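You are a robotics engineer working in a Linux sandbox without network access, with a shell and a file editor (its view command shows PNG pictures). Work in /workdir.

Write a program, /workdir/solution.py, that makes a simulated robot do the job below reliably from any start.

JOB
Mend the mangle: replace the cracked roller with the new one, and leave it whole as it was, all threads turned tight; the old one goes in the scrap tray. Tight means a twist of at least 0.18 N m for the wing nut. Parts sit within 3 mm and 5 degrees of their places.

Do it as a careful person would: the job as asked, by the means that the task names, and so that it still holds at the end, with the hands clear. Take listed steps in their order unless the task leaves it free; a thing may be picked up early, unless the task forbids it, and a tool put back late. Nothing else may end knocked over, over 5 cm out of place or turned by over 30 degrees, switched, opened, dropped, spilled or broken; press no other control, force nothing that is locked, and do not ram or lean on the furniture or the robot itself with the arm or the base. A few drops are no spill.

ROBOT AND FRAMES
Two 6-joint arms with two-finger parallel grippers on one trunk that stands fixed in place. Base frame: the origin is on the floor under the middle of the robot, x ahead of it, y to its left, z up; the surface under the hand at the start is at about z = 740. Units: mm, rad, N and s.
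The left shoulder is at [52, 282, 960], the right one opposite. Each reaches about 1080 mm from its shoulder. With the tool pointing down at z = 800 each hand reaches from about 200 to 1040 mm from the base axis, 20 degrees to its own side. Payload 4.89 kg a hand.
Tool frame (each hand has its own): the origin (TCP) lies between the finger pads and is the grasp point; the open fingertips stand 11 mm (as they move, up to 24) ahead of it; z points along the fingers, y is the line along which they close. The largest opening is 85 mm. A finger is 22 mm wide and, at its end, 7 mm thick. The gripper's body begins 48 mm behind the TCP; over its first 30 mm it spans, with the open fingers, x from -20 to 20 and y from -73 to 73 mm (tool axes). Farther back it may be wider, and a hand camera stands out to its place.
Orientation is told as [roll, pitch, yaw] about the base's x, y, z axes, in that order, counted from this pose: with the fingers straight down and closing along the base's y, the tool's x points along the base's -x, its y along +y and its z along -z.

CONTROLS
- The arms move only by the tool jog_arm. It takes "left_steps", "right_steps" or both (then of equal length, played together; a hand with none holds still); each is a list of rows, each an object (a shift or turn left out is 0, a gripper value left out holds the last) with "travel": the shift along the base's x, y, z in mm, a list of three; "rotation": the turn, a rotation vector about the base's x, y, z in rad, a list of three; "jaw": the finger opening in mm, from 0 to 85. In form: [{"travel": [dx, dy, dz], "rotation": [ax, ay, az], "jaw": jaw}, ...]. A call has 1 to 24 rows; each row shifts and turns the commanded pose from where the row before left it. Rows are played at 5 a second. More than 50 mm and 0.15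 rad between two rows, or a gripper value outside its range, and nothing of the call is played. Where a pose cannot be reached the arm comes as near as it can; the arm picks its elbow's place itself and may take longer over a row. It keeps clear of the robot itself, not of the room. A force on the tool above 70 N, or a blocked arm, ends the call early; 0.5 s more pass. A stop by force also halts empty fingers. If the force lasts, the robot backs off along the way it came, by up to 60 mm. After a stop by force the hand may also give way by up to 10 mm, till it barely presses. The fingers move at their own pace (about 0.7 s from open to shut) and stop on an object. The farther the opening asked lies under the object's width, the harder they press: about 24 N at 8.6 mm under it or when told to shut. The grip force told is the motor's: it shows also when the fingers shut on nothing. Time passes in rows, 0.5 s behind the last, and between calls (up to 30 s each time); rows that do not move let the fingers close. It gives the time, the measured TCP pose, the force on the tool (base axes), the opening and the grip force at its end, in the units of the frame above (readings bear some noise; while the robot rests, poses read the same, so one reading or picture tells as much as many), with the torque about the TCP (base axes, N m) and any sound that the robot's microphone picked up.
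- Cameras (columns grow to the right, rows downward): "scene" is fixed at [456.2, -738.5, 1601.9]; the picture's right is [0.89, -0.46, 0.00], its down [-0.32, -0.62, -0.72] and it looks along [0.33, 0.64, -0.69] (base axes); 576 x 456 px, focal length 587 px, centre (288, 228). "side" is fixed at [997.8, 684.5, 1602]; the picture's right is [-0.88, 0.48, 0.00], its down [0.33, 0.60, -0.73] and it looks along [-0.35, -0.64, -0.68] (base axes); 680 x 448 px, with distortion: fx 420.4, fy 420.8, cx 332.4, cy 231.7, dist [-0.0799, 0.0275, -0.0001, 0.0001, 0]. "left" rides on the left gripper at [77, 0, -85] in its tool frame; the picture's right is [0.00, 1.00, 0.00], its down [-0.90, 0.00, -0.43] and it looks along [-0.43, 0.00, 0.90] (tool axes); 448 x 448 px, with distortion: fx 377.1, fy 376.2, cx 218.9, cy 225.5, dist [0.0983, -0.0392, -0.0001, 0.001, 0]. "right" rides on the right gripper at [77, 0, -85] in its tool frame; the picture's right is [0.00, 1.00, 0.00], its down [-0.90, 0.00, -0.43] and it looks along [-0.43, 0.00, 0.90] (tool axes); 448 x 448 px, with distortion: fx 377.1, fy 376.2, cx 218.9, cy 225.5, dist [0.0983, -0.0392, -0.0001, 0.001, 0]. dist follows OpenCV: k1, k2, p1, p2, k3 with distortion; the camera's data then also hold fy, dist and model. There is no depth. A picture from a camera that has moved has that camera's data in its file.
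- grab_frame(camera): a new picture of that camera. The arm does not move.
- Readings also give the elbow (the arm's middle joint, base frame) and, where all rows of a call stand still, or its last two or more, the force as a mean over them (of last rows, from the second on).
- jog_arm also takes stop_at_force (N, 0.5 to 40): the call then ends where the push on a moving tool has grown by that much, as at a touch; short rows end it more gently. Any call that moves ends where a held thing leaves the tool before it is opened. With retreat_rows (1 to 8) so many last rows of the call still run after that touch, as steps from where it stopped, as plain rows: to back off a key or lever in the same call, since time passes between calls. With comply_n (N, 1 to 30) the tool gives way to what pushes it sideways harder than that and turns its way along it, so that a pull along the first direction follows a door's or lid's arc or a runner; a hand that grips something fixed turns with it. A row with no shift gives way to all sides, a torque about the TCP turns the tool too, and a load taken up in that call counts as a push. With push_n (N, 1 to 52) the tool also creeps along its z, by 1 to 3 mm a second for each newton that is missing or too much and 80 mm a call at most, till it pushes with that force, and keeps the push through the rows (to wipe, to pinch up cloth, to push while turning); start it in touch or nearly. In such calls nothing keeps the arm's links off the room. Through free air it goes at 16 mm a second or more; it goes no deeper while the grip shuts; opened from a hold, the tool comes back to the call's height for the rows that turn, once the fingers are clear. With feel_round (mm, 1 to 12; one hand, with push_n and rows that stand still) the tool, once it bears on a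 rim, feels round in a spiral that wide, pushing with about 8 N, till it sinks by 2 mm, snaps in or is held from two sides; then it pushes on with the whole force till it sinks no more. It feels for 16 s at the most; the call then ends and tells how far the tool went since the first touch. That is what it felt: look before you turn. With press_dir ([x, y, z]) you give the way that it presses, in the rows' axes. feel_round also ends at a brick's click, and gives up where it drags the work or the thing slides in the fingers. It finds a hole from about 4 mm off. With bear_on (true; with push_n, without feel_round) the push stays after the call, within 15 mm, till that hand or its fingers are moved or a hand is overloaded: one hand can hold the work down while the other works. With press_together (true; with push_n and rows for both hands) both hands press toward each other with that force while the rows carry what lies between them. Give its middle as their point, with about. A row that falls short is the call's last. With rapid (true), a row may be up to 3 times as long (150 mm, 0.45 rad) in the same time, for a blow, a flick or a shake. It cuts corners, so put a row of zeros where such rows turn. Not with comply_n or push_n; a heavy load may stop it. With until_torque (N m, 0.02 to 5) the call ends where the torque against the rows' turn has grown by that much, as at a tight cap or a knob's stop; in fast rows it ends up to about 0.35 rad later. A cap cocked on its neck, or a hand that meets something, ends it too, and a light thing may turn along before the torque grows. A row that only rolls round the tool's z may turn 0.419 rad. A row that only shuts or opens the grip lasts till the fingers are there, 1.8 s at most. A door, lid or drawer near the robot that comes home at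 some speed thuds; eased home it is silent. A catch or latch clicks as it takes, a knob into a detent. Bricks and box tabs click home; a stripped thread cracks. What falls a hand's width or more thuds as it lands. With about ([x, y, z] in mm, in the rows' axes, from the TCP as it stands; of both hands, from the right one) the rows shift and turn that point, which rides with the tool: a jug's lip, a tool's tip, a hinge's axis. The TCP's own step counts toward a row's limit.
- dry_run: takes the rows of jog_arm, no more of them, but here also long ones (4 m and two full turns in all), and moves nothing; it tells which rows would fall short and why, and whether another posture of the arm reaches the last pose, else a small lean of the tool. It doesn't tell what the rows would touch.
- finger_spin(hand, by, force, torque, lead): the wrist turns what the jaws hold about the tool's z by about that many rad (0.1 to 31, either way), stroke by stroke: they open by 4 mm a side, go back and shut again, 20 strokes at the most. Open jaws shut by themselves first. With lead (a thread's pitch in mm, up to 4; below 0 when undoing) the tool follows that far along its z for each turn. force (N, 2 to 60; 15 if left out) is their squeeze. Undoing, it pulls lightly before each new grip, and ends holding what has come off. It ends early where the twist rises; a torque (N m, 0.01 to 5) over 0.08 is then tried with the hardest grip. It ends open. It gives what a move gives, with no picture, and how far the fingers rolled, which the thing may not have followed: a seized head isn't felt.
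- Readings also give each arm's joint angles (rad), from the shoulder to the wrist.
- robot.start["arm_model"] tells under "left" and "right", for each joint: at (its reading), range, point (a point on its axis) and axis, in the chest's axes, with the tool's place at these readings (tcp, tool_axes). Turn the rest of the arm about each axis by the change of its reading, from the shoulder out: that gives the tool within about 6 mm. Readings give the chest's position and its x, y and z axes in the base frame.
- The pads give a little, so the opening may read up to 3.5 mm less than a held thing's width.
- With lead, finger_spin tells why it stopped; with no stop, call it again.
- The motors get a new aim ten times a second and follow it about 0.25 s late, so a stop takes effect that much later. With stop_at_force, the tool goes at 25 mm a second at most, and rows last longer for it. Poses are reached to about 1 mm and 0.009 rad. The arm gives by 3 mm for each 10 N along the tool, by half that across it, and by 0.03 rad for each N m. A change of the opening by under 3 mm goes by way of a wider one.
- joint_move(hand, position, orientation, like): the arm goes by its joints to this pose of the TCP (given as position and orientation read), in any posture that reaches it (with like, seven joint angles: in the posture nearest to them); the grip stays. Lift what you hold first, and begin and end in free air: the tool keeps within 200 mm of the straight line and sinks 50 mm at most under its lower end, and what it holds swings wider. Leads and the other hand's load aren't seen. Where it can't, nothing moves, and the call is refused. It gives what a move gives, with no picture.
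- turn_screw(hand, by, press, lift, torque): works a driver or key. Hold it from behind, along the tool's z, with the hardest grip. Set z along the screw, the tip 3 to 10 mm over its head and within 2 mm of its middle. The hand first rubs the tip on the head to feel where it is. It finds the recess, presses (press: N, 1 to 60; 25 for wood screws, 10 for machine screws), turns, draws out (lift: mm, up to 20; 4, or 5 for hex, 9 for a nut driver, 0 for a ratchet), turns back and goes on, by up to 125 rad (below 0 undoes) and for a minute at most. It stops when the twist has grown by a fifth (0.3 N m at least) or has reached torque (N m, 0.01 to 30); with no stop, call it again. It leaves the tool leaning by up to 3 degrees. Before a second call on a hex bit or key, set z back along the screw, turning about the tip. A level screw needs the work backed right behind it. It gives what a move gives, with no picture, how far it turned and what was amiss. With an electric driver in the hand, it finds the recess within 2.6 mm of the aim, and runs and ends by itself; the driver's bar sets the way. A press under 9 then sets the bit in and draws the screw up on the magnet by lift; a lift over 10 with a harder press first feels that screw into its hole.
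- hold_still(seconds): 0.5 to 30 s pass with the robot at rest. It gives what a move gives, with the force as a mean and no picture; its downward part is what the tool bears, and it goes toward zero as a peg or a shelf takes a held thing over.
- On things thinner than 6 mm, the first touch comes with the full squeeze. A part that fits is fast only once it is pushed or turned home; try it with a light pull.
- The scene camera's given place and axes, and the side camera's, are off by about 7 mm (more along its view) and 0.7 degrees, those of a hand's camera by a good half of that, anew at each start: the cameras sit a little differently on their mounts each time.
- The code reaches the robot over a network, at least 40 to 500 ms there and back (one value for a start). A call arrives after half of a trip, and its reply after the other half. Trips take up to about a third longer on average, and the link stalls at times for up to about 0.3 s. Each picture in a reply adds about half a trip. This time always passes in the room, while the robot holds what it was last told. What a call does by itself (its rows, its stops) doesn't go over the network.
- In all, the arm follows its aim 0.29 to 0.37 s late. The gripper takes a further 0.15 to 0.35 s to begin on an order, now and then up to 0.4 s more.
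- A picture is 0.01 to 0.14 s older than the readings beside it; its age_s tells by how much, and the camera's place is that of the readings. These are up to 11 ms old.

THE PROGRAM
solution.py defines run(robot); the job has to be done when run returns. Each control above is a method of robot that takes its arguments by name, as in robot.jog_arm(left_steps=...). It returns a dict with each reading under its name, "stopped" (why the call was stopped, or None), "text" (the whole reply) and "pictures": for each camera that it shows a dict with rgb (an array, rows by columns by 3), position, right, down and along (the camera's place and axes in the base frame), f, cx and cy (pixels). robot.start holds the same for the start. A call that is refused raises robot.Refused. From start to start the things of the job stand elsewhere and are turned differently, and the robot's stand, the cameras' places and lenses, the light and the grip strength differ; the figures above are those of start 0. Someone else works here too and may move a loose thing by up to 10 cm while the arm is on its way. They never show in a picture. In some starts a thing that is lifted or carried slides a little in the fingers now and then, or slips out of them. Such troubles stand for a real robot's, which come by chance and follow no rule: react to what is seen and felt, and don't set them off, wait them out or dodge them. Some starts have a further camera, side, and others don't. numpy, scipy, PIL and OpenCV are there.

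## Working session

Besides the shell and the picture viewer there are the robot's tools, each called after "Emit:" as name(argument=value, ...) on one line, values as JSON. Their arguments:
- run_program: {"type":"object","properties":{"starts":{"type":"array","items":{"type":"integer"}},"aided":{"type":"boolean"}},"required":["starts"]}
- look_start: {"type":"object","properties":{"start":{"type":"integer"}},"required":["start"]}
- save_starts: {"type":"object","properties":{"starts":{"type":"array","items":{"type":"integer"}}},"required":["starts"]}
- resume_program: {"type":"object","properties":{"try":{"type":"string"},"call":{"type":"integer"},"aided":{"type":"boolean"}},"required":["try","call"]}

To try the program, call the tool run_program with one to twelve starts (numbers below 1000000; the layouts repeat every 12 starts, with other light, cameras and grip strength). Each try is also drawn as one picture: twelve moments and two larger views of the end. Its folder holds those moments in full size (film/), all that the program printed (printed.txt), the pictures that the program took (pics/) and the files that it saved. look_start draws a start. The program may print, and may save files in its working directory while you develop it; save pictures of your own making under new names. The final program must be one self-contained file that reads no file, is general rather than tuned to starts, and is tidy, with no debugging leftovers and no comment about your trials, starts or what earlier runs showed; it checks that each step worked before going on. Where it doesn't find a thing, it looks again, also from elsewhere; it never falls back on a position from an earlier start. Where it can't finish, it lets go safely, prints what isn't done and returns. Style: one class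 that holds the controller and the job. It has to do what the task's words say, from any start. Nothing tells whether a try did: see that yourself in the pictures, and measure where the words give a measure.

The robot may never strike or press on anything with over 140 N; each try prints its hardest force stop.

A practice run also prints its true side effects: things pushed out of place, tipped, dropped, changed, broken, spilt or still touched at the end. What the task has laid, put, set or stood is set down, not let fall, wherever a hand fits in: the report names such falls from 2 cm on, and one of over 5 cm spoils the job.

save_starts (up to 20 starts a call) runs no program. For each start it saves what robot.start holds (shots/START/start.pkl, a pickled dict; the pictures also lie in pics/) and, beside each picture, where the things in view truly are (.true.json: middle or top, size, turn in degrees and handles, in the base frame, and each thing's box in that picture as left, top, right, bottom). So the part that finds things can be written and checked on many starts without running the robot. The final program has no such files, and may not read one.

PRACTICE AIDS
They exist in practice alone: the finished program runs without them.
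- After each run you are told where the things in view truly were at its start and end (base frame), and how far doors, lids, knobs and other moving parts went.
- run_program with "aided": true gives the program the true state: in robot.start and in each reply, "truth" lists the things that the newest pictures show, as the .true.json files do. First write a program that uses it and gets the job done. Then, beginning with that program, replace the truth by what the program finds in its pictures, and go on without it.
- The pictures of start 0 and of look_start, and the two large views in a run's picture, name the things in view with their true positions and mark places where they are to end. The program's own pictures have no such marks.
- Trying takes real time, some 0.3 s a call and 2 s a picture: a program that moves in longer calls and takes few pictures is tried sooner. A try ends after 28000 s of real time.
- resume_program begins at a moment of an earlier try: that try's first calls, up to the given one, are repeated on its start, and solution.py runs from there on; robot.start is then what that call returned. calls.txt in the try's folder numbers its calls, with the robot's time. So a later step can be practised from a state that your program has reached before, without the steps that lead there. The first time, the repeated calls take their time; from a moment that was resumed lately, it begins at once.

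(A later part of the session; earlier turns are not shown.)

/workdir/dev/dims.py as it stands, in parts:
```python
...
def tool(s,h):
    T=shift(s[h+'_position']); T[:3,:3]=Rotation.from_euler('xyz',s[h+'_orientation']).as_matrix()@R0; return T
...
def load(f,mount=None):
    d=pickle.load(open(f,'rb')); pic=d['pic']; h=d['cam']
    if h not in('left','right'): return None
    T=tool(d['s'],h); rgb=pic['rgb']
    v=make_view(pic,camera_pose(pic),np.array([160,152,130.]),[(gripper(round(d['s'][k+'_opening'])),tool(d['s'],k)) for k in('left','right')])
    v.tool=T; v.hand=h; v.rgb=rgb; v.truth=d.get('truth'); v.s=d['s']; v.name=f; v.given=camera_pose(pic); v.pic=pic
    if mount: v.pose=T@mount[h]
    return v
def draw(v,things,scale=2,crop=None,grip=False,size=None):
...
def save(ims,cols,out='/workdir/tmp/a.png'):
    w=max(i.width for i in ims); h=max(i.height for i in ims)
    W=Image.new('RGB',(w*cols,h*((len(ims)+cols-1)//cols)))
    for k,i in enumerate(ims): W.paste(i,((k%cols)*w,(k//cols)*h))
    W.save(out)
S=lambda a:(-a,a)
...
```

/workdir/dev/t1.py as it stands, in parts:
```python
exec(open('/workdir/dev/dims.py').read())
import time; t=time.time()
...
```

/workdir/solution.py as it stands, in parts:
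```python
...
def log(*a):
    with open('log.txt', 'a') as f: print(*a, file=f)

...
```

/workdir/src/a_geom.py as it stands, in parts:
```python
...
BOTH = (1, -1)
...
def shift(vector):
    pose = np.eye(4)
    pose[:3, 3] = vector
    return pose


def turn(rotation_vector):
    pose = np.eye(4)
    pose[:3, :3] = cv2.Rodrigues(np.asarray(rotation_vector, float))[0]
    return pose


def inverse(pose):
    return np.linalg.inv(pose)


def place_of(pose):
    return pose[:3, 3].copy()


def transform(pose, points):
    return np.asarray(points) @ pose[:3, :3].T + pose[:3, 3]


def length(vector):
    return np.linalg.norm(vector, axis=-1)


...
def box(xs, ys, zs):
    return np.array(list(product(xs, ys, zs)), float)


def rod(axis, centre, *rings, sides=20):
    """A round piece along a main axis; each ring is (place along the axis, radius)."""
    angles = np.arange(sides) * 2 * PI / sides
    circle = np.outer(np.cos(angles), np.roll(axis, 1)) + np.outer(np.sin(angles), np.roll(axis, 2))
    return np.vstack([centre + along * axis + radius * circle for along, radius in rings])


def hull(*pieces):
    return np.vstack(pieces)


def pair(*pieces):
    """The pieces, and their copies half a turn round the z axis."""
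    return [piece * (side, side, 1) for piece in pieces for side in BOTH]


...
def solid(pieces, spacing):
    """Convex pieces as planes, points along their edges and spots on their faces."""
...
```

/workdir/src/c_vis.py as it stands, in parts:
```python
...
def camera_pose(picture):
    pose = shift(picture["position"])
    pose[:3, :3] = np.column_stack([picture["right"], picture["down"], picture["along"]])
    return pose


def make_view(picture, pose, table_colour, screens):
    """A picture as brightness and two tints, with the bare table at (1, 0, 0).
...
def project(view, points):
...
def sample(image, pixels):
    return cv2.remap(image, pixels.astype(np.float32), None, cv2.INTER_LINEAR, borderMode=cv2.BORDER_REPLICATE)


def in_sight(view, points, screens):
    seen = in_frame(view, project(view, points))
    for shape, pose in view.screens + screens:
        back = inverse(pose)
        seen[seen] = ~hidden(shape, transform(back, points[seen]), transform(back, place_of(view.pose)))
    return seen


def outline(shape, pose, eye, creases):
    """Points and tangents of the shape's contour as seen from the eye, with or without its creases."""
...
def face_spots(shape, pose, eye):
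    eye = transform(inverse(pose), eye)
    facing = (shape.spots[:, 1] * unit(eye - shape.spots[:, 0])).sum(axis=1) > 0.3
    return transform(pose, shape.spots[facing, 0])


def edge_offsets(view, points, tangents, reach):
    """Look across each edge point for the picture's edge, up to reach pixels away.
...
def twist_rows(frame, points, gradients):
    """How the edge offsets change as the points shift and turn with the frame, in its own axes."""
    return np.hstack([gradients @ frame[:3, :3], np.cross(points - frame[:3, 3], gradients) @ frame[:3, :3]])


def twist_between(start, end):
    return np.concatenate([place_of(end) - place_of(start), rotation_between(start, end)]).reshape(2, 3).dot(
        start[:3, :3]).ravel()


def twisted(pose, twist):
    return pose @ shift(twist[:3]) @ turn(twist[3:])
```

View /workdir/tmp/a.png

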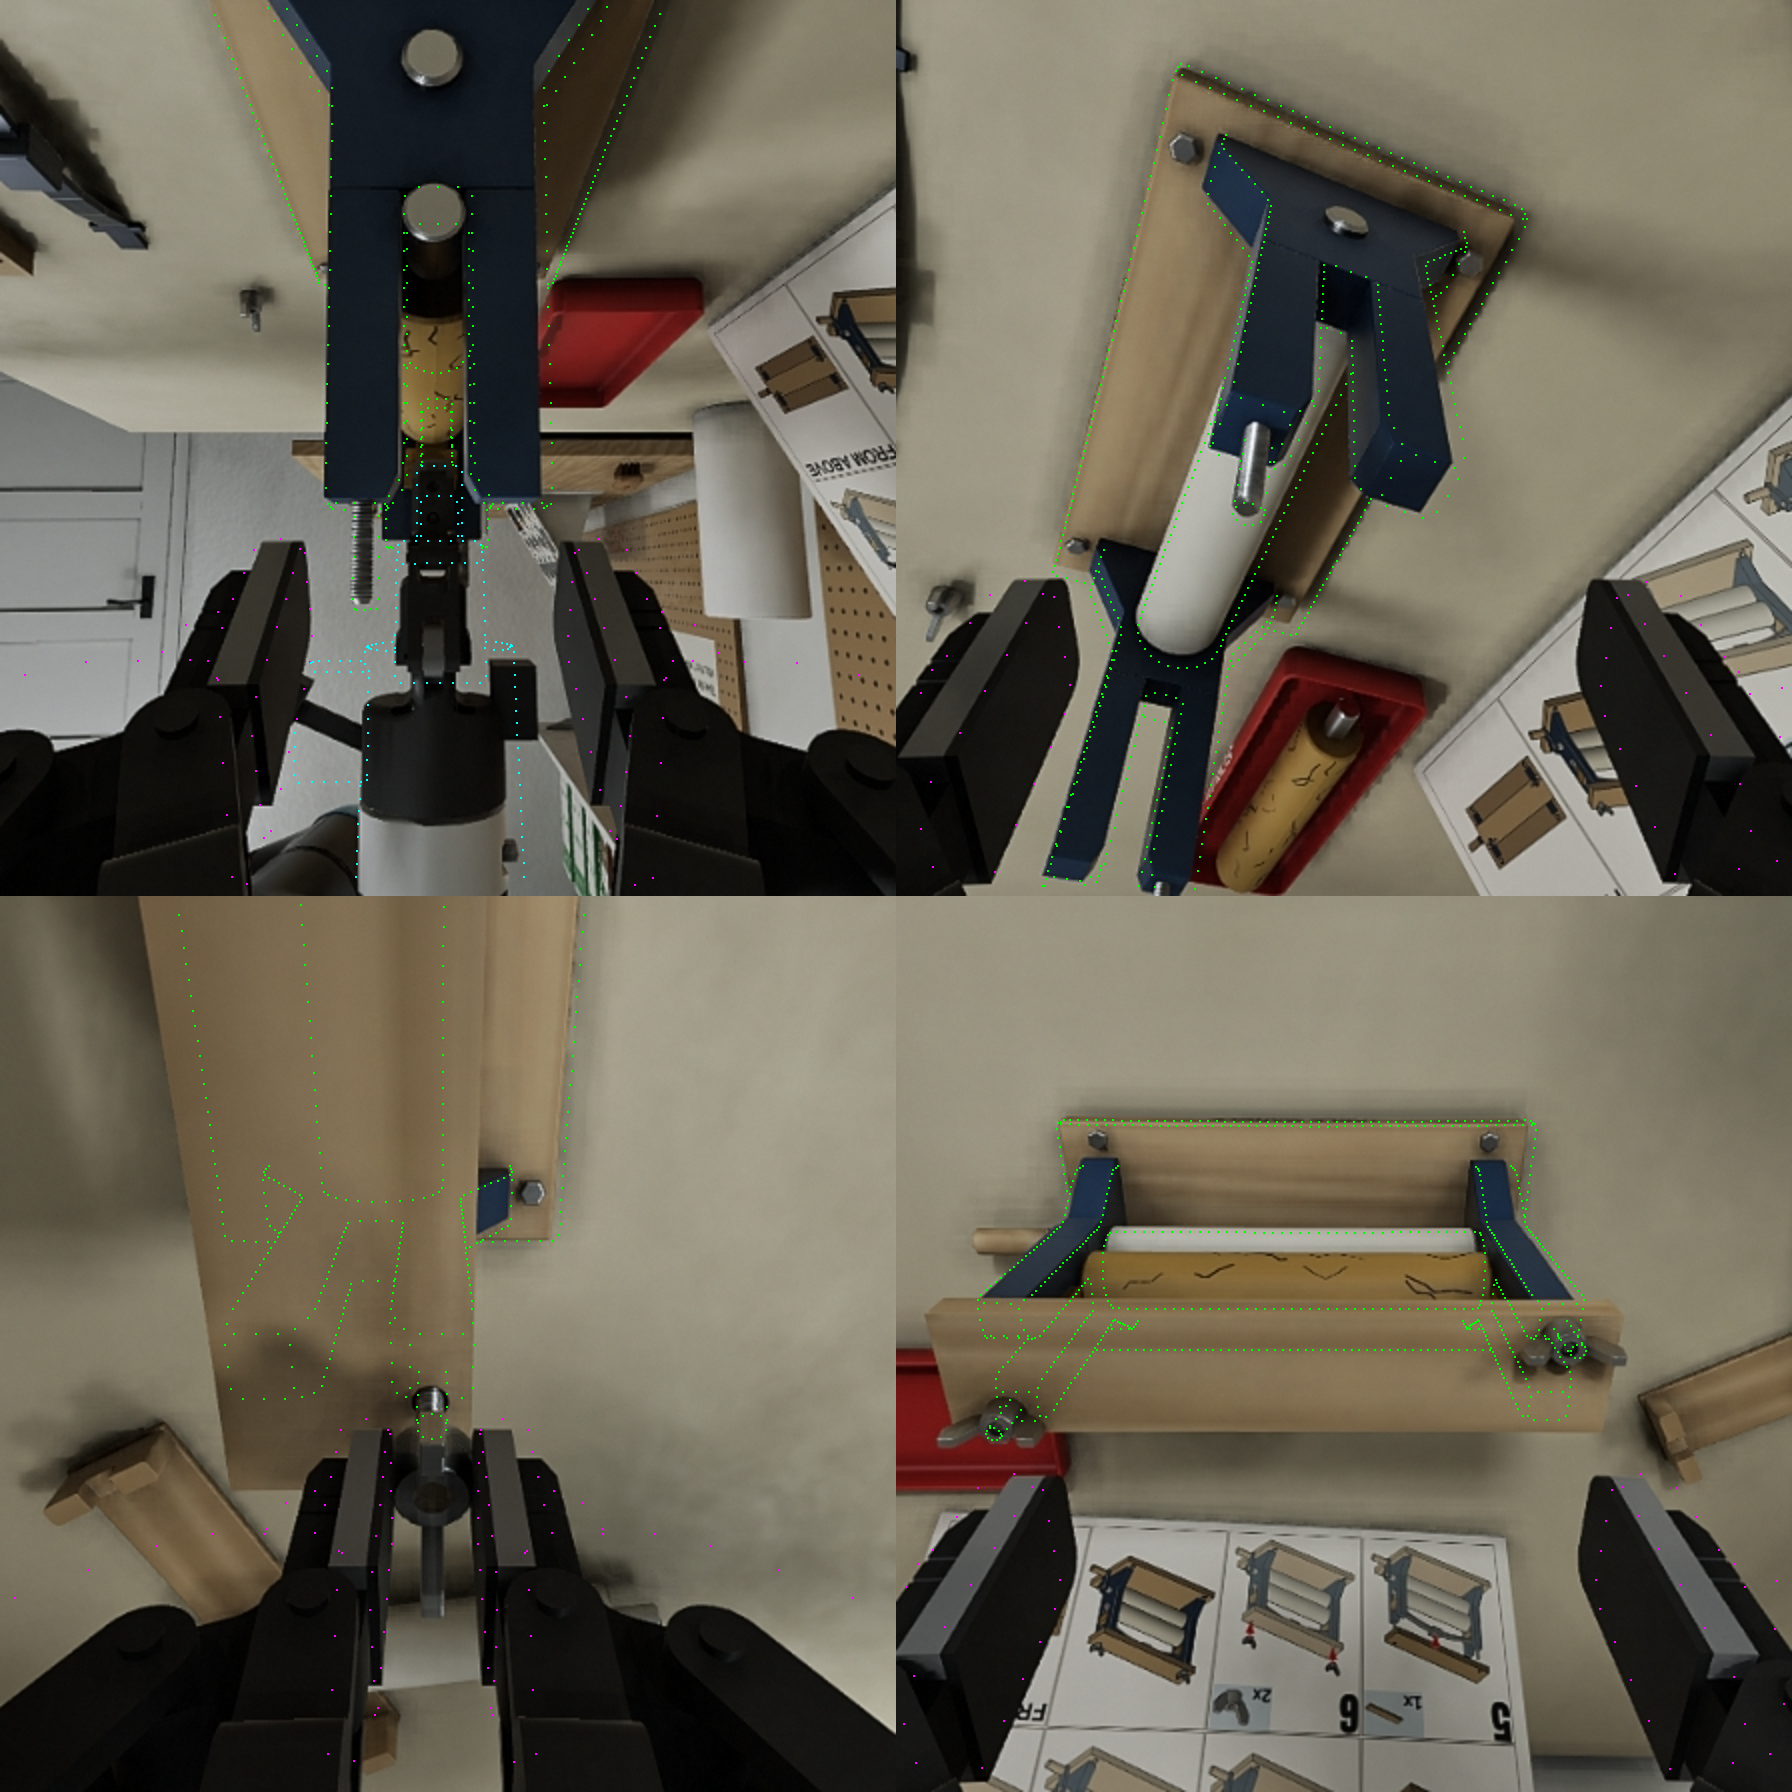

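```bash
cd /workdir; cat > dev/t2.py <<'E'
exec(open('/workdir/dev/dims.py').read())
import inspect, time
from scipy.spatial import cKDTree
fns=dict(frame=(frame,5),roller=(roller,4),bar=(bar,4),block=(block,2),nut=(nut,1.5),spring=(spring,4))
par={n:{k:p.default for k,p in inspect.signature(f).parameters.items()} for n,(f,_) in fns.items()}
def build(n,**kw): return solid(fns[n][0](**{**par[n],**kw}),fns[n][1])
MP={0:(744,0),4:(744,-50),5:(694,150),7:(594,150),8:(694,150),9:(744,150),11:(744,50)}
NOM=np.eye(4); NOM[:3]=[[0,-.903,-.4296,77],[1,0,0,0],[0,-.4296,.903,-85]]
seat=dict(roller=[(0,0,103)],block=[(0,112,130),(0,-112,130)],spring=[(0,0,162)],bar=[(0,0,183)],nut=[(-18,112,202),(18,-112,202)])
obs=[] # view, group, things
def add(f,g,M,names,extra=[]):
    v=load(f)
    if v is None: return
    obs.append((v,(g,v.hand),[('frame',M,None)]+[(n,M@shift(p),n) for n in names for p in seat[n]]+extra))
for s in (0,4,5,7,8,9,11,12,16,17,19,20):
    M=shift([*MP[s%12],740])
    for f in sorted(glob.glob(f'runs/014_start{s}/snap*cal.pkl')): add(f,s,M,list(seat))
M=shift([744,0,740])
for f in glob.glob('runs/002_start0/snap*.pkl'): add(f,0,M,list(seat))
for f in glob.glob('runs/007_start0/snap*nonuts.pkl'): add(f,0,M,list(seat)[:4])
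for f in glob.glob('runs/007_start0/snap*nobar.pkl'): add(f,0,M,list(seat)[:3])
for f in glob.glob('runs/007_start0/snap*nospring.pkl'): add(f,0,M,list(seat)[:2])
for f in glob.glob('runs/007_start0/snap*empty.pkl'): add(f,0,M,[])
ex=[('block',shift([540,199,759]),'tb'),('nut',shift([620,201,751]),'tn'),('spring',shift([570,0,753]),'ts'),('bar',shift([480,0,748]),'tr')]
for f in sorted(glob.glob('runs/008_start0/snap*.pkl'))[:13]: add(f,0,M,['roller'],ex)
mount={g:NOM.copy() for _,g,_ in obs}; G=list(mount)
free={k:np.eye(4) for k in list(seat)+['tb','tn','ts','tr']}; Fk=list(free)
D=[(n,k) for n in par for k in par[n]]
for it,(reach,dims) in enumerate([(16,0),(10,0),(6,0),(5,1),(4,1),(3,1),(3,1),(2,1),(2,1),(2,1)]):
    t0=time.time()
    sh={n:build(n) for n in fns}
    disp={}
    if dims:
        for n in fns:
            key=lambda s:np.hstack([s.points,15*s.normals.sum(1),8*np.abs(s.tangents)])
            out=[]
            for k in par[n]:
                s2=build(n,**{k:par[n][k]+0.08}); dd,j=cKDTree(key(s2)).query(key(sh[n])); d=s2.points[j]-sh[n].points; t=s2.tangents[j]
                d=(d-t*(d*t).sum(1,keepdims=True))/0.08; d[length(d)>3]=0; out.append(d)
            disp[n]=(cKDTree(sh[n].points),np.array(out))
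    N=6*len(G)+6*len(Fk)+len(D); H=np.zeros((N,N)); b=np.zeros(N); res=[]; pv=[]
    for v,g,th in obs:
        v.pose=v.tool@mount[g]; pl=[(sh[n],T@free[k] if k else T) for n,T,k in th]; rv=[]
        for i,(n,_,fk) in enumerate(th):
            s,T=pl[i]; p,t=outline(s,T,place_of(v.pose),True); k=in_sight(v,p,pl[:i]+pl[i+1:]); p,t=p[k],t[k]
            if len(p)<3: continue
            o,w,gr=edge_offsets(v,p,t,reach); rv.append(o[w>.5]); w=w/(1+(o/(0.35*reach))**2)
            cols=list(range(6*G.index(g),6*G.index(g)+6)); J=[-twist_rows(v.pose,p,gr)]
            if dims:
                if fk: cols+=list(range(6*len(G)+6*Fk.index(fk),6*len(G)+6*Fk.index(fk)+6)); J.append(twist_rows(T,p,gr))
                j=disp[n][0].query(transform(inverse(T),p))[1]
                cols+=[6*len(G)+6*len(Fk)+D.index((n,k)) for k in par[n]]; J.append(np.einsum('knj,nj->nk',disp[n][1][:,j],gr@T[:3,:3]))
            J=np.hstack(J); H[np.ix_(cols,cols)]+=J.T@(J*w[:,None]); b[cols]+=J.T@(w*o)
        if rv: res+=rv; pv.append((np.median(abs(np.concatenate(rv))),v.name))
    lam=np.ones(N)*1.0
    for i,k in enumerate(Fk):
        j=6*len(G)+6*i; lam[j+3:j+5]=1e9; lam[j+2]=1e5 if k not in('bar','roller') else 1
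    x=np.linalg.solve(H+np.diag(lam),b)
    for i,g in enumerate(G): mount[g]=twisted(mount[g],x[6*i:6*i+6])
    for i,k in enumerate(Fk): free[k]=twisted(free[k],x[6*len(G)+6*i:][:6])
    for (n,k),d in zip(D,x[6*len(G)+6*len(Fk):]): par[n][k]+=d*1.3
    print(it,reach,np.median(abs(np.concatenate(res))).round(3),round(time.time()-t0))
for n in par: print(n,{k:round(float(x),1) for k,x in par[n].items()})
for k in Fk: print(k,twist_between(np.eye(4),free[k]).round(3))
for g in G[:8]: print(g,(twist_between(NOM,mount[g])*[1,1,1,57.3,57.3,57.3]).round(2))
print([(round(a,2),b[5:]) for a,b in sorted(pv)[-8:]])
pickle.dump((par,mount,free),open('dev/cal.pkl','wb'))
E
python dev/t2.py
```

```text
0 16 3.147 6
1 10 1.728 6
2 6 1.0 6
3 5 0.815 9
4 4 0.494 9
5 3 0.39 9
6 3 0.361 7
7 2 0.332 6
8 2 0.321 6
9 2 0.315 6
frame {'bx': 69.9, 'by': 133.9, 'bz': 14.4, 'fx': 49.8, 'fz': 23.6, 'nz': 59.4, 'ux': 26.8, 'y0': 102.5, 'y1': 121.6, 'sx': 8.5, 'sz': 94.3, 'top': 175.3, 'cz': 168.2, 'cx': 11.4, 'cy': 1.0, 'st': 200.6, 'lz': 60.4, 'lr': 21.1, 'ly': 98.7}
roller {'r': 20.9, 'y': 98.5, 'ar': 8.0, 'ay': 125.8}
bar {'x': 27.0, 'y': 135.0, 'z': 8.0, 'hr': 4.1}
block {'x': 14.0, 'y': 14.6, 'fy': 10.9, 'cx': 7.8, 'fz': -2.2, 'top': 18.7, 'ty': 9.9}
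nut {'r0': 8.5, 'r1': 6.9, 'h': 1.1, 'w': 1.9, 'a': -13.2, 'b': 1.8, 'c': 5.0, 'd': 17.8, 'e': 11.9, 'f': 18.0, 'hr': 3.4}
spring {'w': 7.4, 'cx': 10.4, 'cy': 13.7, 'cz': -2.6, 't': 4.1, 'l0': 92.8, 'l1': 102.0, 'lx': 12.9, 'e': 120.1, 'k': 87.0, 'mid': 11.9}
roller [-0.287 -0.115 -0.044  0.    -0.    -0.   ]
block [-0.019 -0.06  -0.003 -0.    -0.    -0.   ]
spring [-0.555 -0.034 -0.001 -0.     0.     0.   ]
bar [-0.027 -0.07   0.381  0.    -0.    -0.   ]
nut [-0.011 -0.058  0.004 -0.    -0.    -0.001]
tb [-0.106  0.539  0.004 -0.    -0.    -0.001]
tn [-0.147 -0.258 -0.001 -0.     0.     0.013]
ts [ 0.128  0.594 -0.004 -0.    -0.     0.001]
tr [-0.377  0.198  0.001  0.    -0.     0.001]
(0, 'left') [ 0.03 -1.71 -7.35 -0.6   0.4  -0.12]
(0, 'right') [-3.37 -4.21  0.28  0.02 -0.08  0.24]
(4, 'left') [-0.74  2.15  2.74  0.17 -0.09 -0.03]
(4, 'right') [-0.26 -4.16 -4.85  0.19  0.52  0.  ]
(5, 'left') [ 1.49  1.01 -2.42  0.05  0.94 -0.01]
(5, 'right') [-1.94  1.11 -4.11 -0.23  1.52 -0.19]
(7, 'left') [-2.46 -2.52 -6.82 -0.32 -0.5  -0.12]
(7, 'right') [-2.66  1.65 -1.49  0.06  0.36 -0.12]
[(np.float64(0.75), '008_start0/snap01empty.pkl'), (np.float64(0.75), '014_start8/snap03cal.pkl'), (np.float64(0.83), '014_start5/snap08cal.pkl'), (np.float64(0.92), '014_start5/snap09cal.pkl'), (np.float64(0.95), '014_start5/snap07cal.pkl'), (np.float64(1.01), '014_start8/snap00cal.pkl'), (np.float64(1.04), '008_start0/snap09spring.pkl'), (np.float64(1.05), '014_start8/snap01cal.pkl')]
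```

```bash
cd /workdir; cat > dev/t3.py <<'E'
exec(open('/workdir/dev/dims.py').read())
par,mount,free=pickle.load(open('dev/cal.pkl','rb'))
m={h:mount[0,h] for h in('left','right')}
def ortho(f,o,u,w,ru,rw,sc,step=5):
    v=load(glob.glob(f)[0],m)
    a=np.arange(ru[0],ru[1],1/sc); b=np.arange(rw[1],rw[0],-1/sc)
    P=np.array(o,float)+a[None,:,None]*u+b[:,None,None]*w
    px=project(v,P).astype(np.float32)
    arr=cv2.remap(v.rgb,px,None,cv2.INTER_CUBIC); arr=(255*(arr/255)**0.7).astype(np.uint8)
    im=Image.fromarray(arr); d=ImageDraw.Draw(im)
    for x in range(int(np.ceil(ru[0]/step))*step,ru[1],step):
        d.text(((x-ru[0])*sc-4,0),str(x),fill=(255,0,0))
        for y in range(int(np.ceil(rw[0]/step))*step,rw[1],step):
            c=((x-ru[0])*sc,(rw[1]-y)*sc); d.rectangle([c[0]-1,c[1]-1,c[0],c[1]],fill=(0,255,0)); d.text((0,c[1]-5),str(y),fill=(255,0,0))
    return im
for f in sorted(glob.glob('runs/00[27]_start0/snap*.pkl'))[:22]:
    v=load(f,m)
    if v: print(f[5:],v.hand,v.pose[:3,3].round(),v.pose[:3,2].round(2))
ims=[ortho('runs/008_start0/snap10*',(570-7.4,0.6,753),Y,Z,(-30,130),(-20,20),10),
ortho('runs/008_start0/snap09*',(570,0.6,744),Y,X,(-30,130),(-20,20),10)]
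ims2=[ortho('runs/008_start0/snap07*',(620-1.9,200.7,751),Y,Z,(-25,25),(-20,20),10),ortho('runs/008_start0/snap03*',(540-14,199.5,759),Y,Z,(-25,25),(-22,22),10),ortho('runs/008_start0/snap05*',(540,199.5+10,759),X,Z,(-25,25),(-22,22),10)]
W=Image.new('RGB',(1600,1240))
W.paste(ims[0],(0,0));W.paste(ims[1],(0,400))
for k,i in enumerate(ims2): W.paste(i,(k*520,800))
W.save('tmp/a.png')
E
python dev/t3.py
```

```text
002_start0/snap00.pkl left [ 756.   -0. 1111.] [ 0.78  0.01 -0.62]
002_start0/snap01.pkl left [ 882.  101. 1011.] [ 0.79  0.01 -0.62]
002_start0/snap02.pkl left [ 880.   71. 1009.] [ 0.79  0.   -0.61]
002_start0/snap03.pkl left [ 647.  450. 1168.] [ 0.99  0.01 -0.11]
002_start0/snap04.pkl left [6.110e+02 1.000e+00 1.209e+03] [ 0.44  0.   -0.9 ]
002_start0/snap05.pkl left [ 6.520e+02 -1.000e+00  1.221e+03] [ 0.31  0.01 -0.95]
002_start0/snap06.pkl left [ 652.  113. 1091.] [ 0.43  0.01 -0.9 ]
002_start0/snap07.pkl left [ 722.  112. 1116.] [ 0.03  0.01 -1.  ]
002_start0/snap08.pkl left [442.  -0. 948.] [ 0.98  0.01 -0.22]
002_start0/snap09.pkl left [539.  90. 915.] [ 0.99  0.01 -0.11]
002_start0/snap10.pkl left [673. 297. 993.] [ 0.32 -0.8  -0.5 ]
007_start0/snap00nonuts.pkl left [ 6.170e+02 -1.000e+00  1.173e+03] [ 0.44  0.01 -0.9 ]
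007_start0/snap01nonuts.pkl left [ 622.  112. 1044.] [ 0.68  0.01 -0.73]
007_start0/snap02nonuts.pkl left [ 704.  213. 1055.] [ 0.23 -0.56 -0.79]
007_start0/snap03grip.pkl left [ 744.   81. 1025.] [ 0.01 -0.44 -0.9 ]
007_start0/snap04held.pkl left [ 744.   81. 1066.] [ 0.01 -0.44 -0.9 ]
007_start0/snap05put.pkl left [478.  81. 932.] [ 0.01 -0.44 -0.9 ]
007_start0/snap06nobar.pkl left [ 620.    0. 1174.] [ 0.43  0.01 -0.9 ]
007_start0/snap07nobar.pkl left [ 623.  113. 1044.] [ 0.68  0.   -0.73]
007_start0/snap08nobar.pkl left [ 705.  212. 1055.] [ 0.23 -0.56 -0.79]
007_start0/snap09grip.pkl left [ 744.   81. 1014.] [ 0.01 -0.44 -0.9 ]
007_start0/snap10held.pkl left [ 744.   81. 1074.] [ 0.01 -0.44 -0.9 ]
```

View /workdir/tmp/a.png

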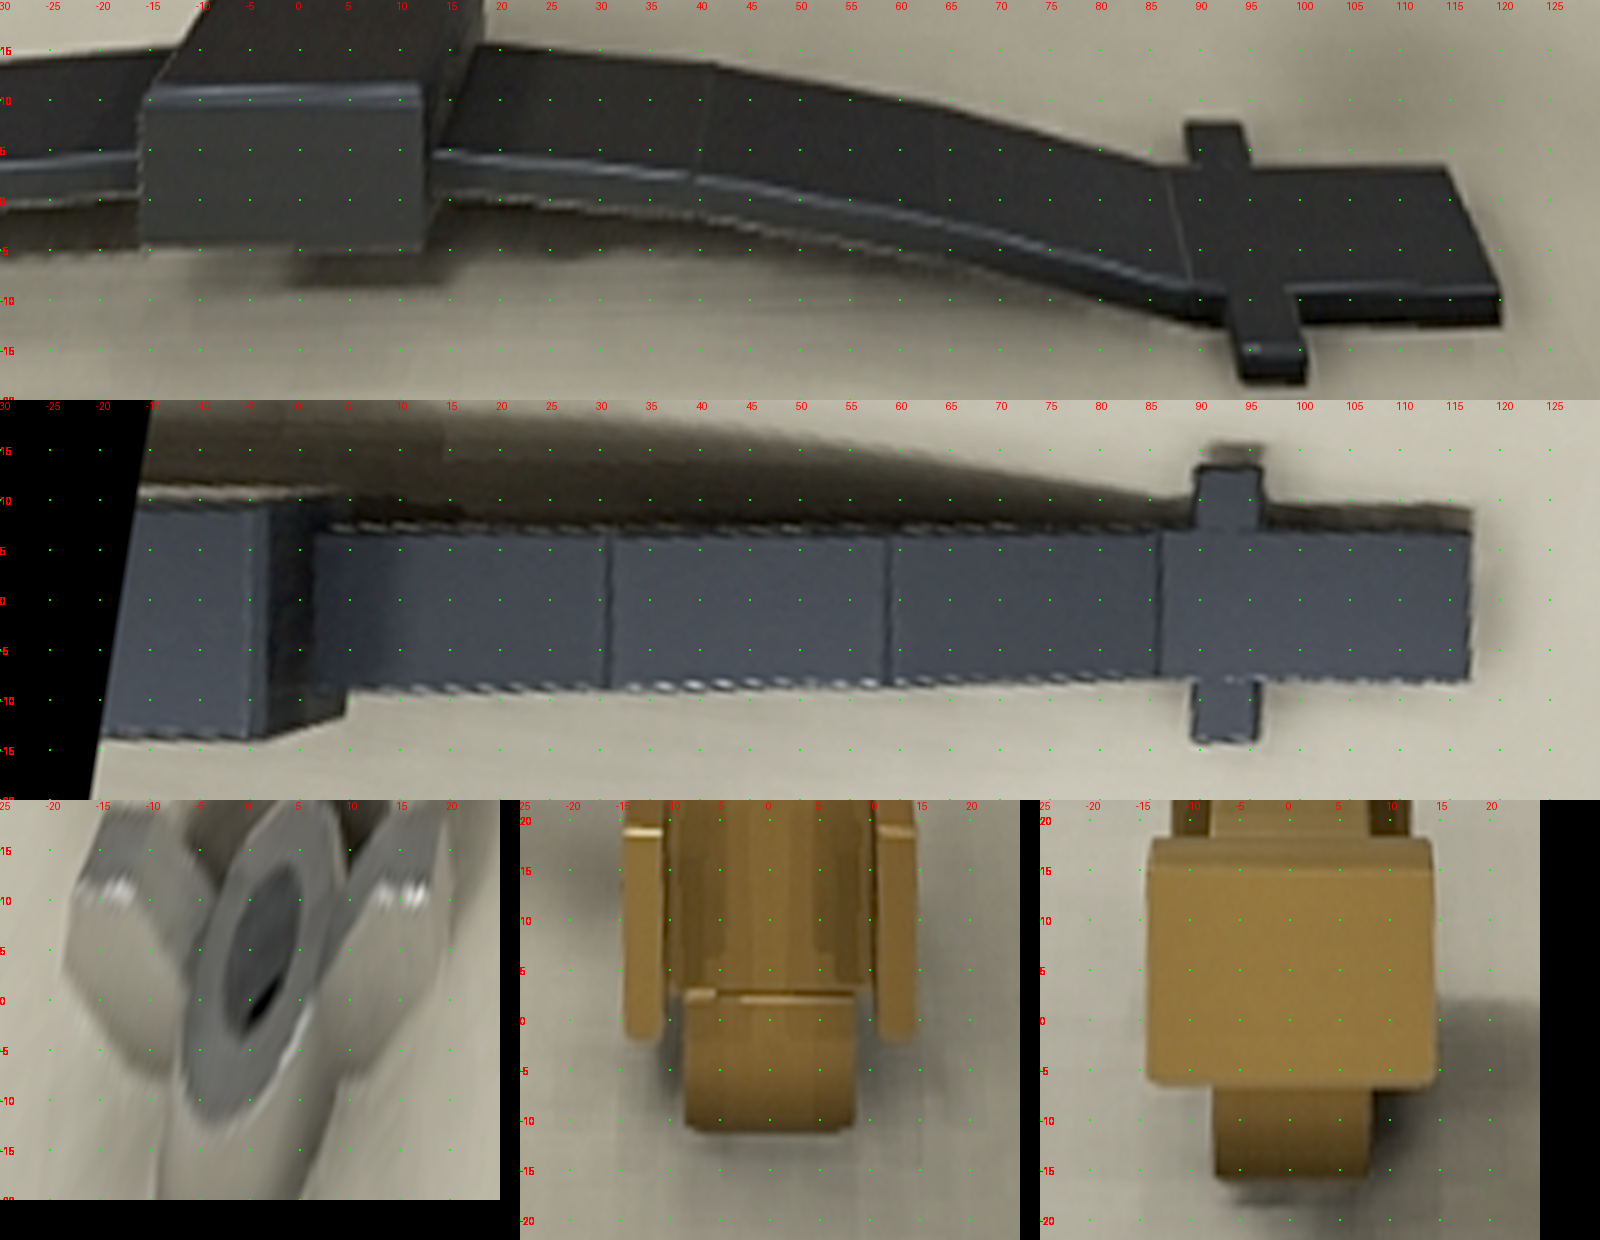

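```bash
cd /workdir; cat >> dev/dims.py <<'E'
def frame(bx=70,by=134,bz=14,fx=50,fz=24,nz=60,ux=27,y0=102.3,y1=121.7,sx=8.5,sz=95,top=175,cz=168,cx=11.4,cy=1,st=200.6,lz=60.4,lr=21,ly=99):
    return [box(S(bx),S(by),(0,bz)),rod(Y,lz*Z,(-ly,lr),(ly,lr),sides=28)]+pair(
        hull(box(S(fx),(y0,y1),(bz,fz)),box(S(ux),(y0,y1),(nz,))),box(S(ux),(y0,y1),(nz,sz)),
        *[hull(box((k*sx,k*ux),(y0,y1),(sz,cz)),box((k*cx,k*ux),(y0+cy,y1-cy),(top,))) for k in BOTH],
        rod(Z,np.array([-18,112,0]),(top,3),(st,3),sides=10))
def roller(r=21,y=99,ar=8,ay=126): return [rod(Y,0,(-y,r),(y,r),sides=28),rod(Y,0,(-ay,ar),(ay,ar),sides=14)]
def block(x=14,y=14.7,fy=10.8,cx=8,fz=-2.6,top=19,ty=9,tx=8,bot=-19): return [box(S(cx),S(fy),(fz,top)),box(S(tx),S(ty),(bot,fz))]+pair(box(S(x),(fy,y),(fz,top)))
def nut(r0=8.5,r1=6.9,h=1.1,w=1.9,a=-7.5,b=3,c=19,d=17.8,e=12,f=9,g=1,hr=3.4):
    return [rod(Z,0,(-11,r0),(h,r1),sides=24),rod(Z,0,(-11.2,hr),(h+.2,hr),sides=12)]+pair(np.array([(x,y,z) for x in S(w) for y,z in ((6,a),(f,a),(c,b),(d,11),(e,11),(6,g))]))
def spring(w=7.4,cx=11,cy=14,cz=-3,t=4.3,l0=93,l1=100,lx=14,e=121,z0=5,z1=2.5,z2=-2.3,z3=-9):
    ys=(14,40,65,90); zs=(z0,z1,z2,z3)
    return [box(S(cx),S(cy),(cz,13))]+pair(box(S(w),(90,e),(z3-t,z3)),box(S(lx),(l0,l1),(z3-t,z3)),
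        *[hull(*[box(S(w),(ys[j],),(zs[j]-t,zs[j])) for j in (i,i+1)]) for i in range(3)])
E
sed -i 's/\[(16,0),(10,0)/[(24,0),(16,0),(16,0),(10,0),(10,0)/' dev/t2.py; python dev/t2.py | tail -26
cat > dev/t4.py <<'E'
exec(open('/workdir/dev/dims.py').read())
par,mount,free=pickle.load(open('dev/cal.pkl','rb'))
m={h:mount[0,h] for h in('left','right')}
sh={n:solid(f(**par[n]),s) for n,(f,s) in dict(frame=(frame,5),roller=(roller,4),bar=(bar,4),block=(block,2),nut=(nut,1.5),spring=(spring,4)).items()}
seat=dict(roller=[(0,0,103)],block=[(0,112,130),(0,-112,130)],spring=[(0,0,162)],bar=[(0,0,183.3)],nut=[(-18,112,202.3),(18,-112,202.3)])
M=shift([744,0,740]); th=[(sh['frame'],M)]+[(sh[n],M@shift(p)) for n in seat for p in seat[n]]
th.append((solid([box(S(47),S(142),(0,24))],5),shift([874,-310,740])))
save([draw(load(f,m),th) for f in ['runs/002_start0/snap09.pkl','runs/002_start0/snap10.pkl','runs/014_start0/snap07cal.pkl','runs/014_start0/snap09cal.pkl']],2)
print([t for t in load('runs/014_start0/snap09cal.pkl').truth if 'tray' in t['name']], [t for t in load('runs/014_start0/snap04cal.pkl').truth if 'rest' in t['name']])
E
python dev/t4.py
```

```text
11 2 0.293 9
12 2 0.291 8
frame {'bx': 69.9, 'by': 133.9, 'bz': 14.4, 'fx': 49.8, 'fz': 23.6, 'nz': 59.4, 'ux': 26.8, 'y0': 102.5, 'y1': 121.6, 'sx': 8.5, 'sz': 94.3, 'top': 175.3, 'cz': 168.2, 'cx': 11.4, 'cy': 1.0, 'st': 200.6, 'lz': 60.4, 'lr': 21.1, 'ly': 98.7}
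roller {'r': 20.9, 'y': 98.5, 'ar': 8.0, 'ay': 125.8}
bar {'x': 27.0, 'y': 135.0, 'z': 8.0, 'hr': 4.1}
block {'x': 14.0, 'y': 14.6, 'fy': 10.9, 'cx': 7.9, 'fz': -2.1, 'top': 18.6, 'ty': 9.0, 'tx': 8.0, 'bot': -16.7}
nut {'r0': 8.5, 'r1': 6.8, 'h': 1.2, 'w': 1.9, 'a': -9.6, 'b': 3.1, 'c': 18.8, 'd': 17.9, 'e': 11.9, 'f': 9.3, 'g': 0.7, 'hr': 3.4}
spring {'w': 7.2, 'cx': 10.5, 'cy': 13.7, 'cz': -2.8, 't': 4.3, 'l0': 92.9, 'l1': 99.1, 'lx': 13.0, 'e': 119.9, 'z0': 4.9, 'z1': 2.3, 'z2': -2.5, 'z3': -9.0}
roller [-0.319 -0.1   -0.008  0.    -0.    -0.   ]
block [-0.004 -0.065 -0.004 -0.    -0.    -0.001]
spring [-0.035 -0.018 -0.003 -0.     0.    -0.   ]
bar [-0.035 -0.059  0.398  0.    -0.    -0.   ]
nut [-0.007 -0.055  0.005 -0.    -0.    -0.001]
tb [-0.132  0.544  0.004 -0.    -0.    -0.   ]
tn [-0.117 -0.281 -0.002  0.     0.     0.014]
ts [ 0.242  0.67   0.001  0.    -0.     0.002]
tr [-0.372  0.203  0.     0.    -0.     0.001]
(0, 'left') [ 0.03 -1.71 -7.35 -0.6   0.4  -0.12]
(0, 'right') [-3.38 -4.23  0.27  0.01 -0.08  0.24]
(4, 'left') [-0.75  2.16  2.72  0.17 -0.09 -0.03]
(4, 'right') [-0.27 -4.18 -4.84  0.19  0.52  0.  ]
(5, 'left') [ 1.49  1.01 -2.38  0.05  0.94  0.  ]
(5, 'right') [ 4.58  1.6  -5.09 -0.16  0.5  -0.23]
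(7, 'left') [-2.49 -2.48 -6.81 -0.31 -0.5  -0.12]
(7, 'right') [-2.65  1.65 -1.49  0.06  0.36 -0.12]
[(np.float64(0.55), '014_start7/snap00cal.pkl'), (np.float64(0.55), '014_start20/snap05cal.pkl'), (np.float64(0.59), '007_start0/snap08nobar.pkl'), (np.float64(0.63), '002_start0/snap09.pkl'), (np.float64(0.63), '002_start0/snap07.pkl'), (np.float64(0.68), '007_start0/snap13nospring.pkl'), (np.float64(0.74), '008_start0/snap01empty.pkl'), (np.float64(0.96), '008_start0/snap09spring.pkl')]
[{'name': 'scrap tray', 'centre': [874.0, -310.0, 752.0], 'size': [290.0, 100.0, 25.0], 'yaw': -90.0, 'tilt': 0, 'foot_top_z': [740.0, 765.0]}] [{'name': 'roller rest', 'centre': [829.0, 356.0, 757.0], 'size': [246.0, 60.0, 34.0], 'yaw': -62.0, 'tilt': 0, 'foot_top_z': [740.0, 774.0]}]
```

View /workdir/tmp/a.png

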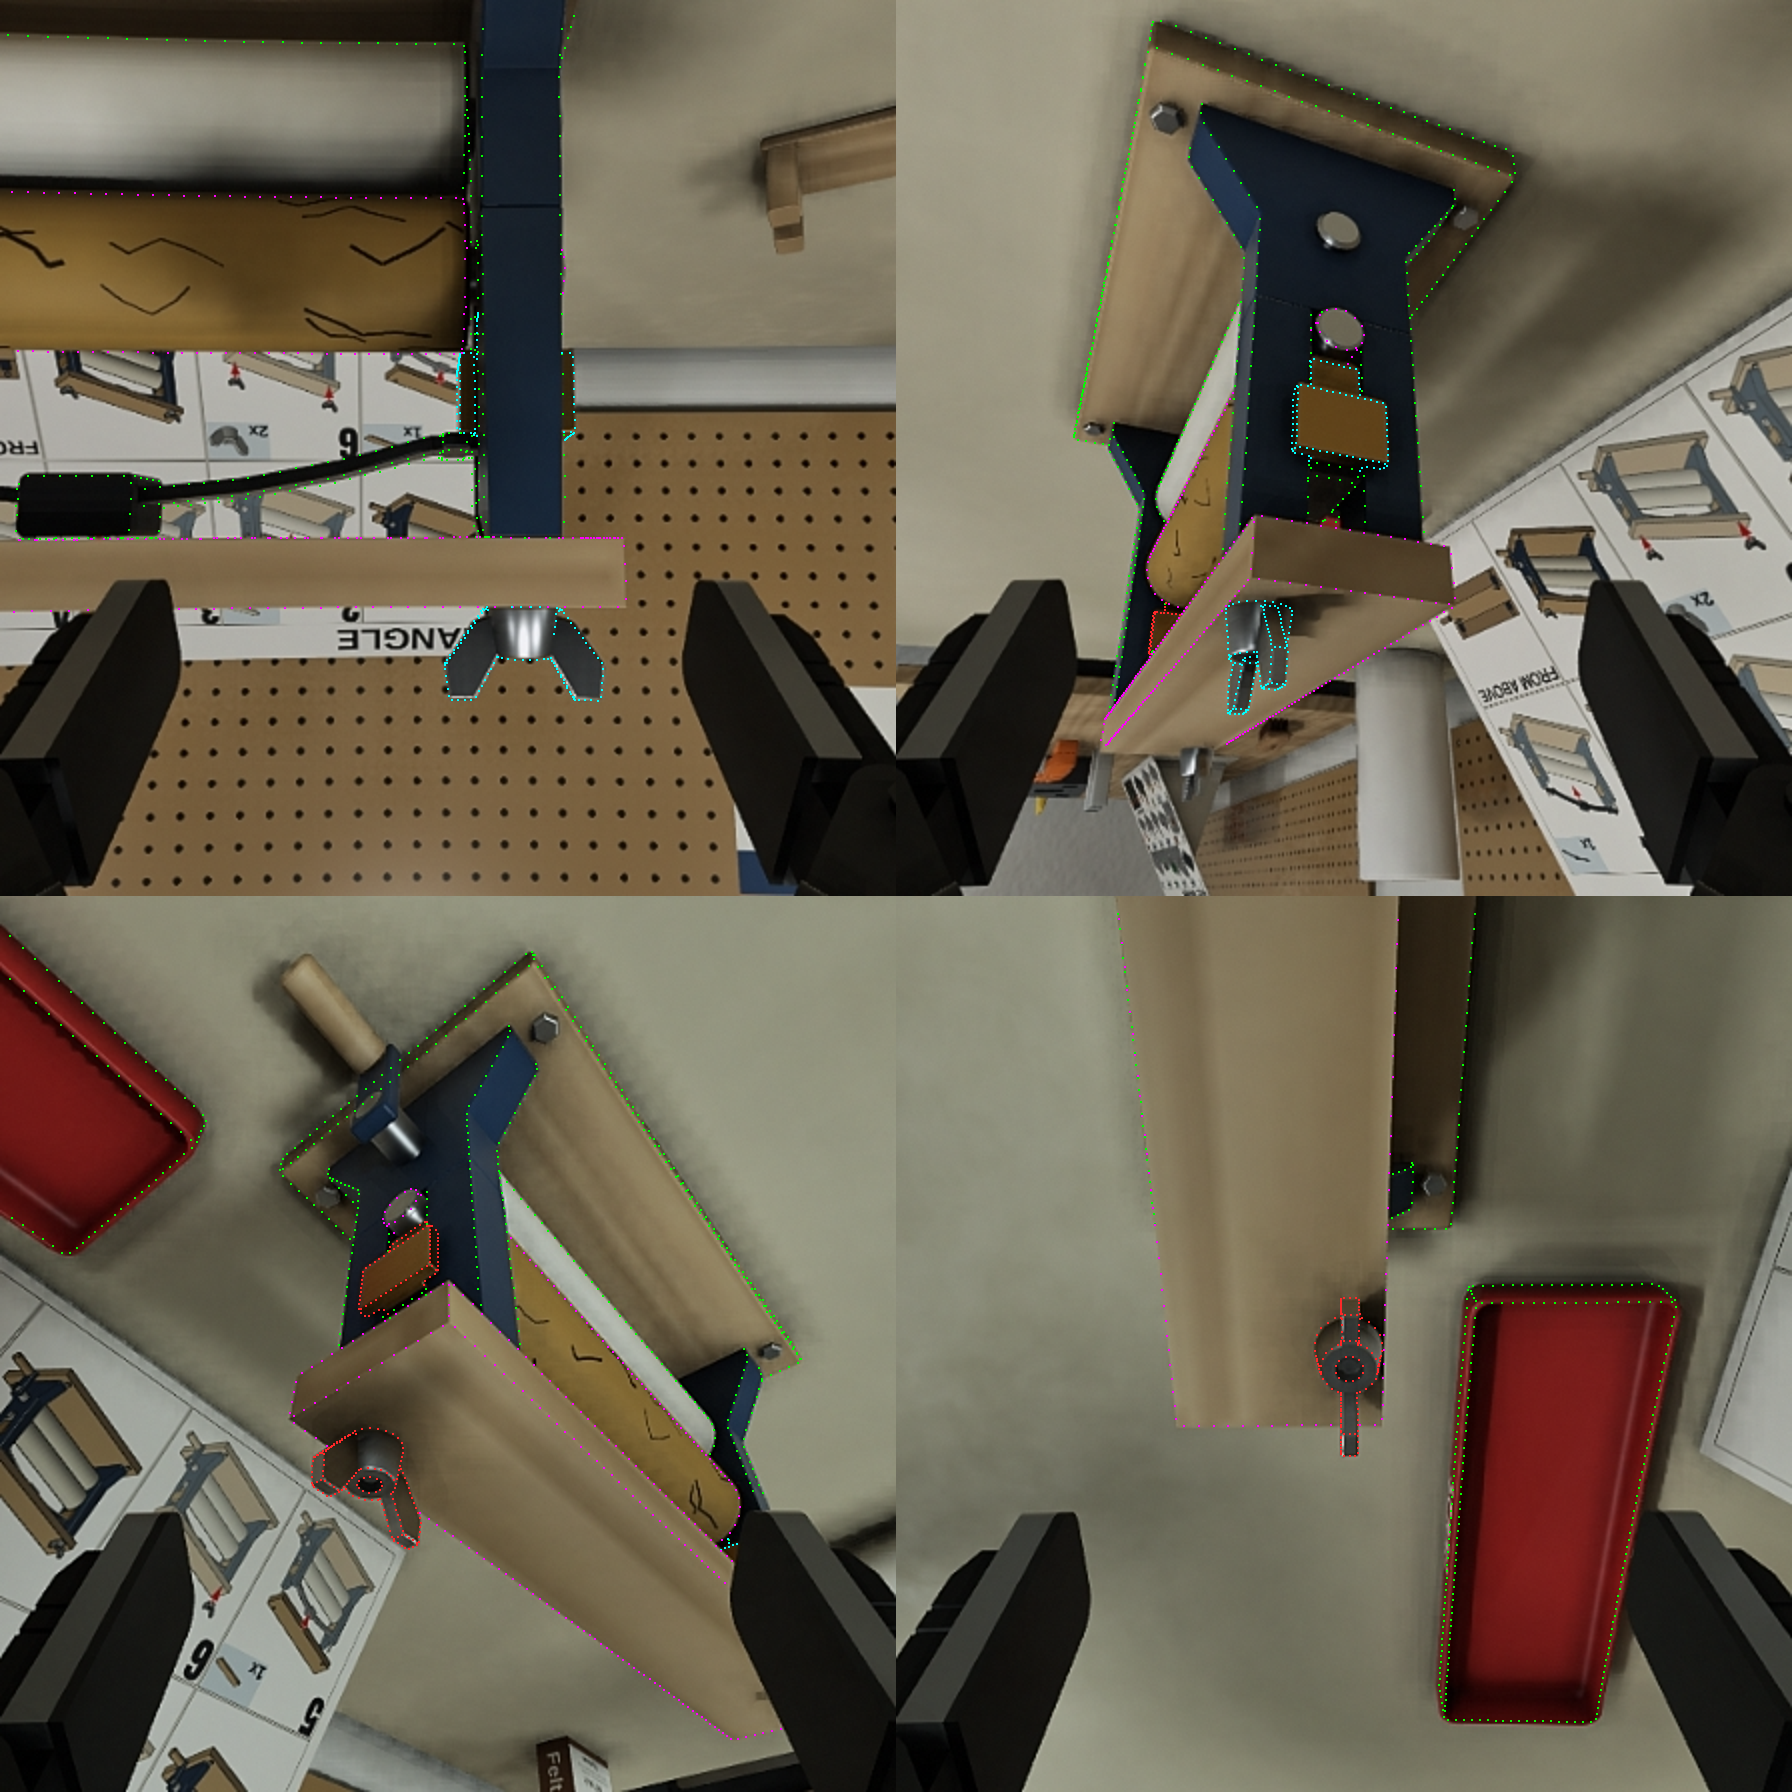

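```bash
cd /workdir
cat > dev/t5.py <<'E'
exec(open('/workdir/dev/dims.py').read())
par,mount,free=pickle.load(open('dev/cal.pkl','rb'))
sh={n:solid(f(**par[n]),s) for n,(f,s) in dict(frame=(frame,5),roller=(roller,4),bar=(bar,4),block=(block,2),nut=(nut,1.5),spring=(spring,4)).items()}
sh['tray']=solid([box(S(48),S(143),S(12))],6)
nm={'wing nut':'nut','top bar':'bar','leaf spring':'spring','bearing block':'block','new roller':'roller','cracked roller':'roller','scrap tray':'tray'}
st={n:[] for n in list(nm)+['table']}
for s in (0,4,5,7,8,9,11,12,16,17,19,20):
    m={h:mount[s,h] for h in('left','right')}
    fs=sorted(glob.glob(f'runs/014_start{s}/snap*.pkl'))
    tc={h:np.median(pickle.load(open(fs[k],'rb'))['pic']['rgb'][:100].reshape(-1,3),axis=0) for h,k in(('left',0),('right',5))}
    for f in fs:
        if not any(k in f for k in('find','near','04cal','09cal')): continue
        v=load(f,m)
        if v is None: continue
        v.image=make_view(v.pic,v.pose,tc[v.hand],[]).image
        st['table'].append(v.image[10:120:20,10:440:20].reshape(-1,3) if 'find' in f else np.zeros((0,3)))
        for t in v.truth:
            if t['name'] in nm and t['centre'][2]<770 and (t['tilt']<5 or 'roller' in t['name']):
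                T=shift(t['centre'])@turn(Z*np.radians(t['yaw']+90)); p=face_spots(sh[nm[t['name']]],T,place_of(v.pose)); p=p[in_sight(v,p,[])]
                if len(p)>15: st[t['name']].append(sample(v.image,project(v,p)[None])[0])
for n,l in st.items():
    l=[np.c_[np.log(c[:,0]+.03),c[:,1:]/(c[:,:1]+.03)] for c in l if len(c)]
    a=np.vstack(l); md=np.array([np.median(c,axis=0) for c in l])
    print(f'{n:15s}{len(l):4d} all',np.percentile(a,[5,50,95],axis=0).T.round(2).tolist(),' medians',np.percentile(md,[2,98],axis=0).T.round(2).tolist())
# table extent
ims=[]
for s in (0,7,3,10):
    d=pickle.load(open(f'shots/{s}/start.pkl','rb')); pic=d['pictures'].get('side',d['pictures']['scene'])
    v=make_view(pic,camera_pose(pic),np.ones(3),[])
    P=np.stack([*np.meshgrid(np.arange(1400,0,-4),np.arange(1000,-1000,-4),indexing='ij'),np.full((350,500),740)],-1)
    im=Image.fromarray(cv2.remap(pic['rgb'],project(v,P).astype(np.float32),None,1)); dr=ImageDraw.Draw(im)
    for x in range(200,1400,200): dr.text((0,(1400-x)/4-5),f'{x} ----',fill=(255,0,0))
    for y in range(-800,1000,200): dr.text(((1000-y)/4,338),f'|{y}',fill=(255,0,0))
    ims.append(im)
save(ims,2)
E
python dev/t5.py
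```

```text
wing nut        115 all [[-1.35, -0.7, -0.34], [-0.03, 0.01, 0.04], [-0.1, 0.02, 0.09]]  medians [[-0.89, -0.43], [-0.01, 0.07], [-0.04, 0.09]]
top bar          78 all [[-0.68, -0.1, 0.09], [0.07, 0.11, 0.16], [0.12, 0.18, 0.26]]  medians [[-0.3, 0.05], [0.08, 0.15], [0.12, 0.23]]
leaf spring      45 all [[-1.86, -1.51, -0.87], [-0.12, -0.07, 0.0], [-0.33, -0.23, -0.0]]  medians [[-1.88, -1.06], [-0.1, -0.0], [-0.3, -0.13]]
bearing block    35 all [[-1.14, -0.83, -0.52], [0.15, 0.31, 0.35], [0.31, 0.61, 0.68]]  medians [[-0.99, -0.71], [0.29, 0.33], [0.56, 0.65]]
new roller       39 all [[-0.55, 0.06, 0.3], [-0.04, -0.02, 0.03], [-0.13, -0.08, 0.04]]  medians [[-0.35, 0.25], [-0.03, 0.01], [-0.11, 0.0]]Traceback (most recent call last):
  File "/workdir/dev/t5.py", line 23, in <module>
    a=np.vstack(l); md=np.array([np.median(c,axis=0) for c in l])
    return _nx.concatenate(arrs, 0, dtype=dtype, casting=casting)
           ~~~~~~~~~~~~~~~^^^^^^^^^^^^^^^^^^^^^^^^^^^^^^^^^^^^^^^
ValueError: need at least one array to concatenate
```

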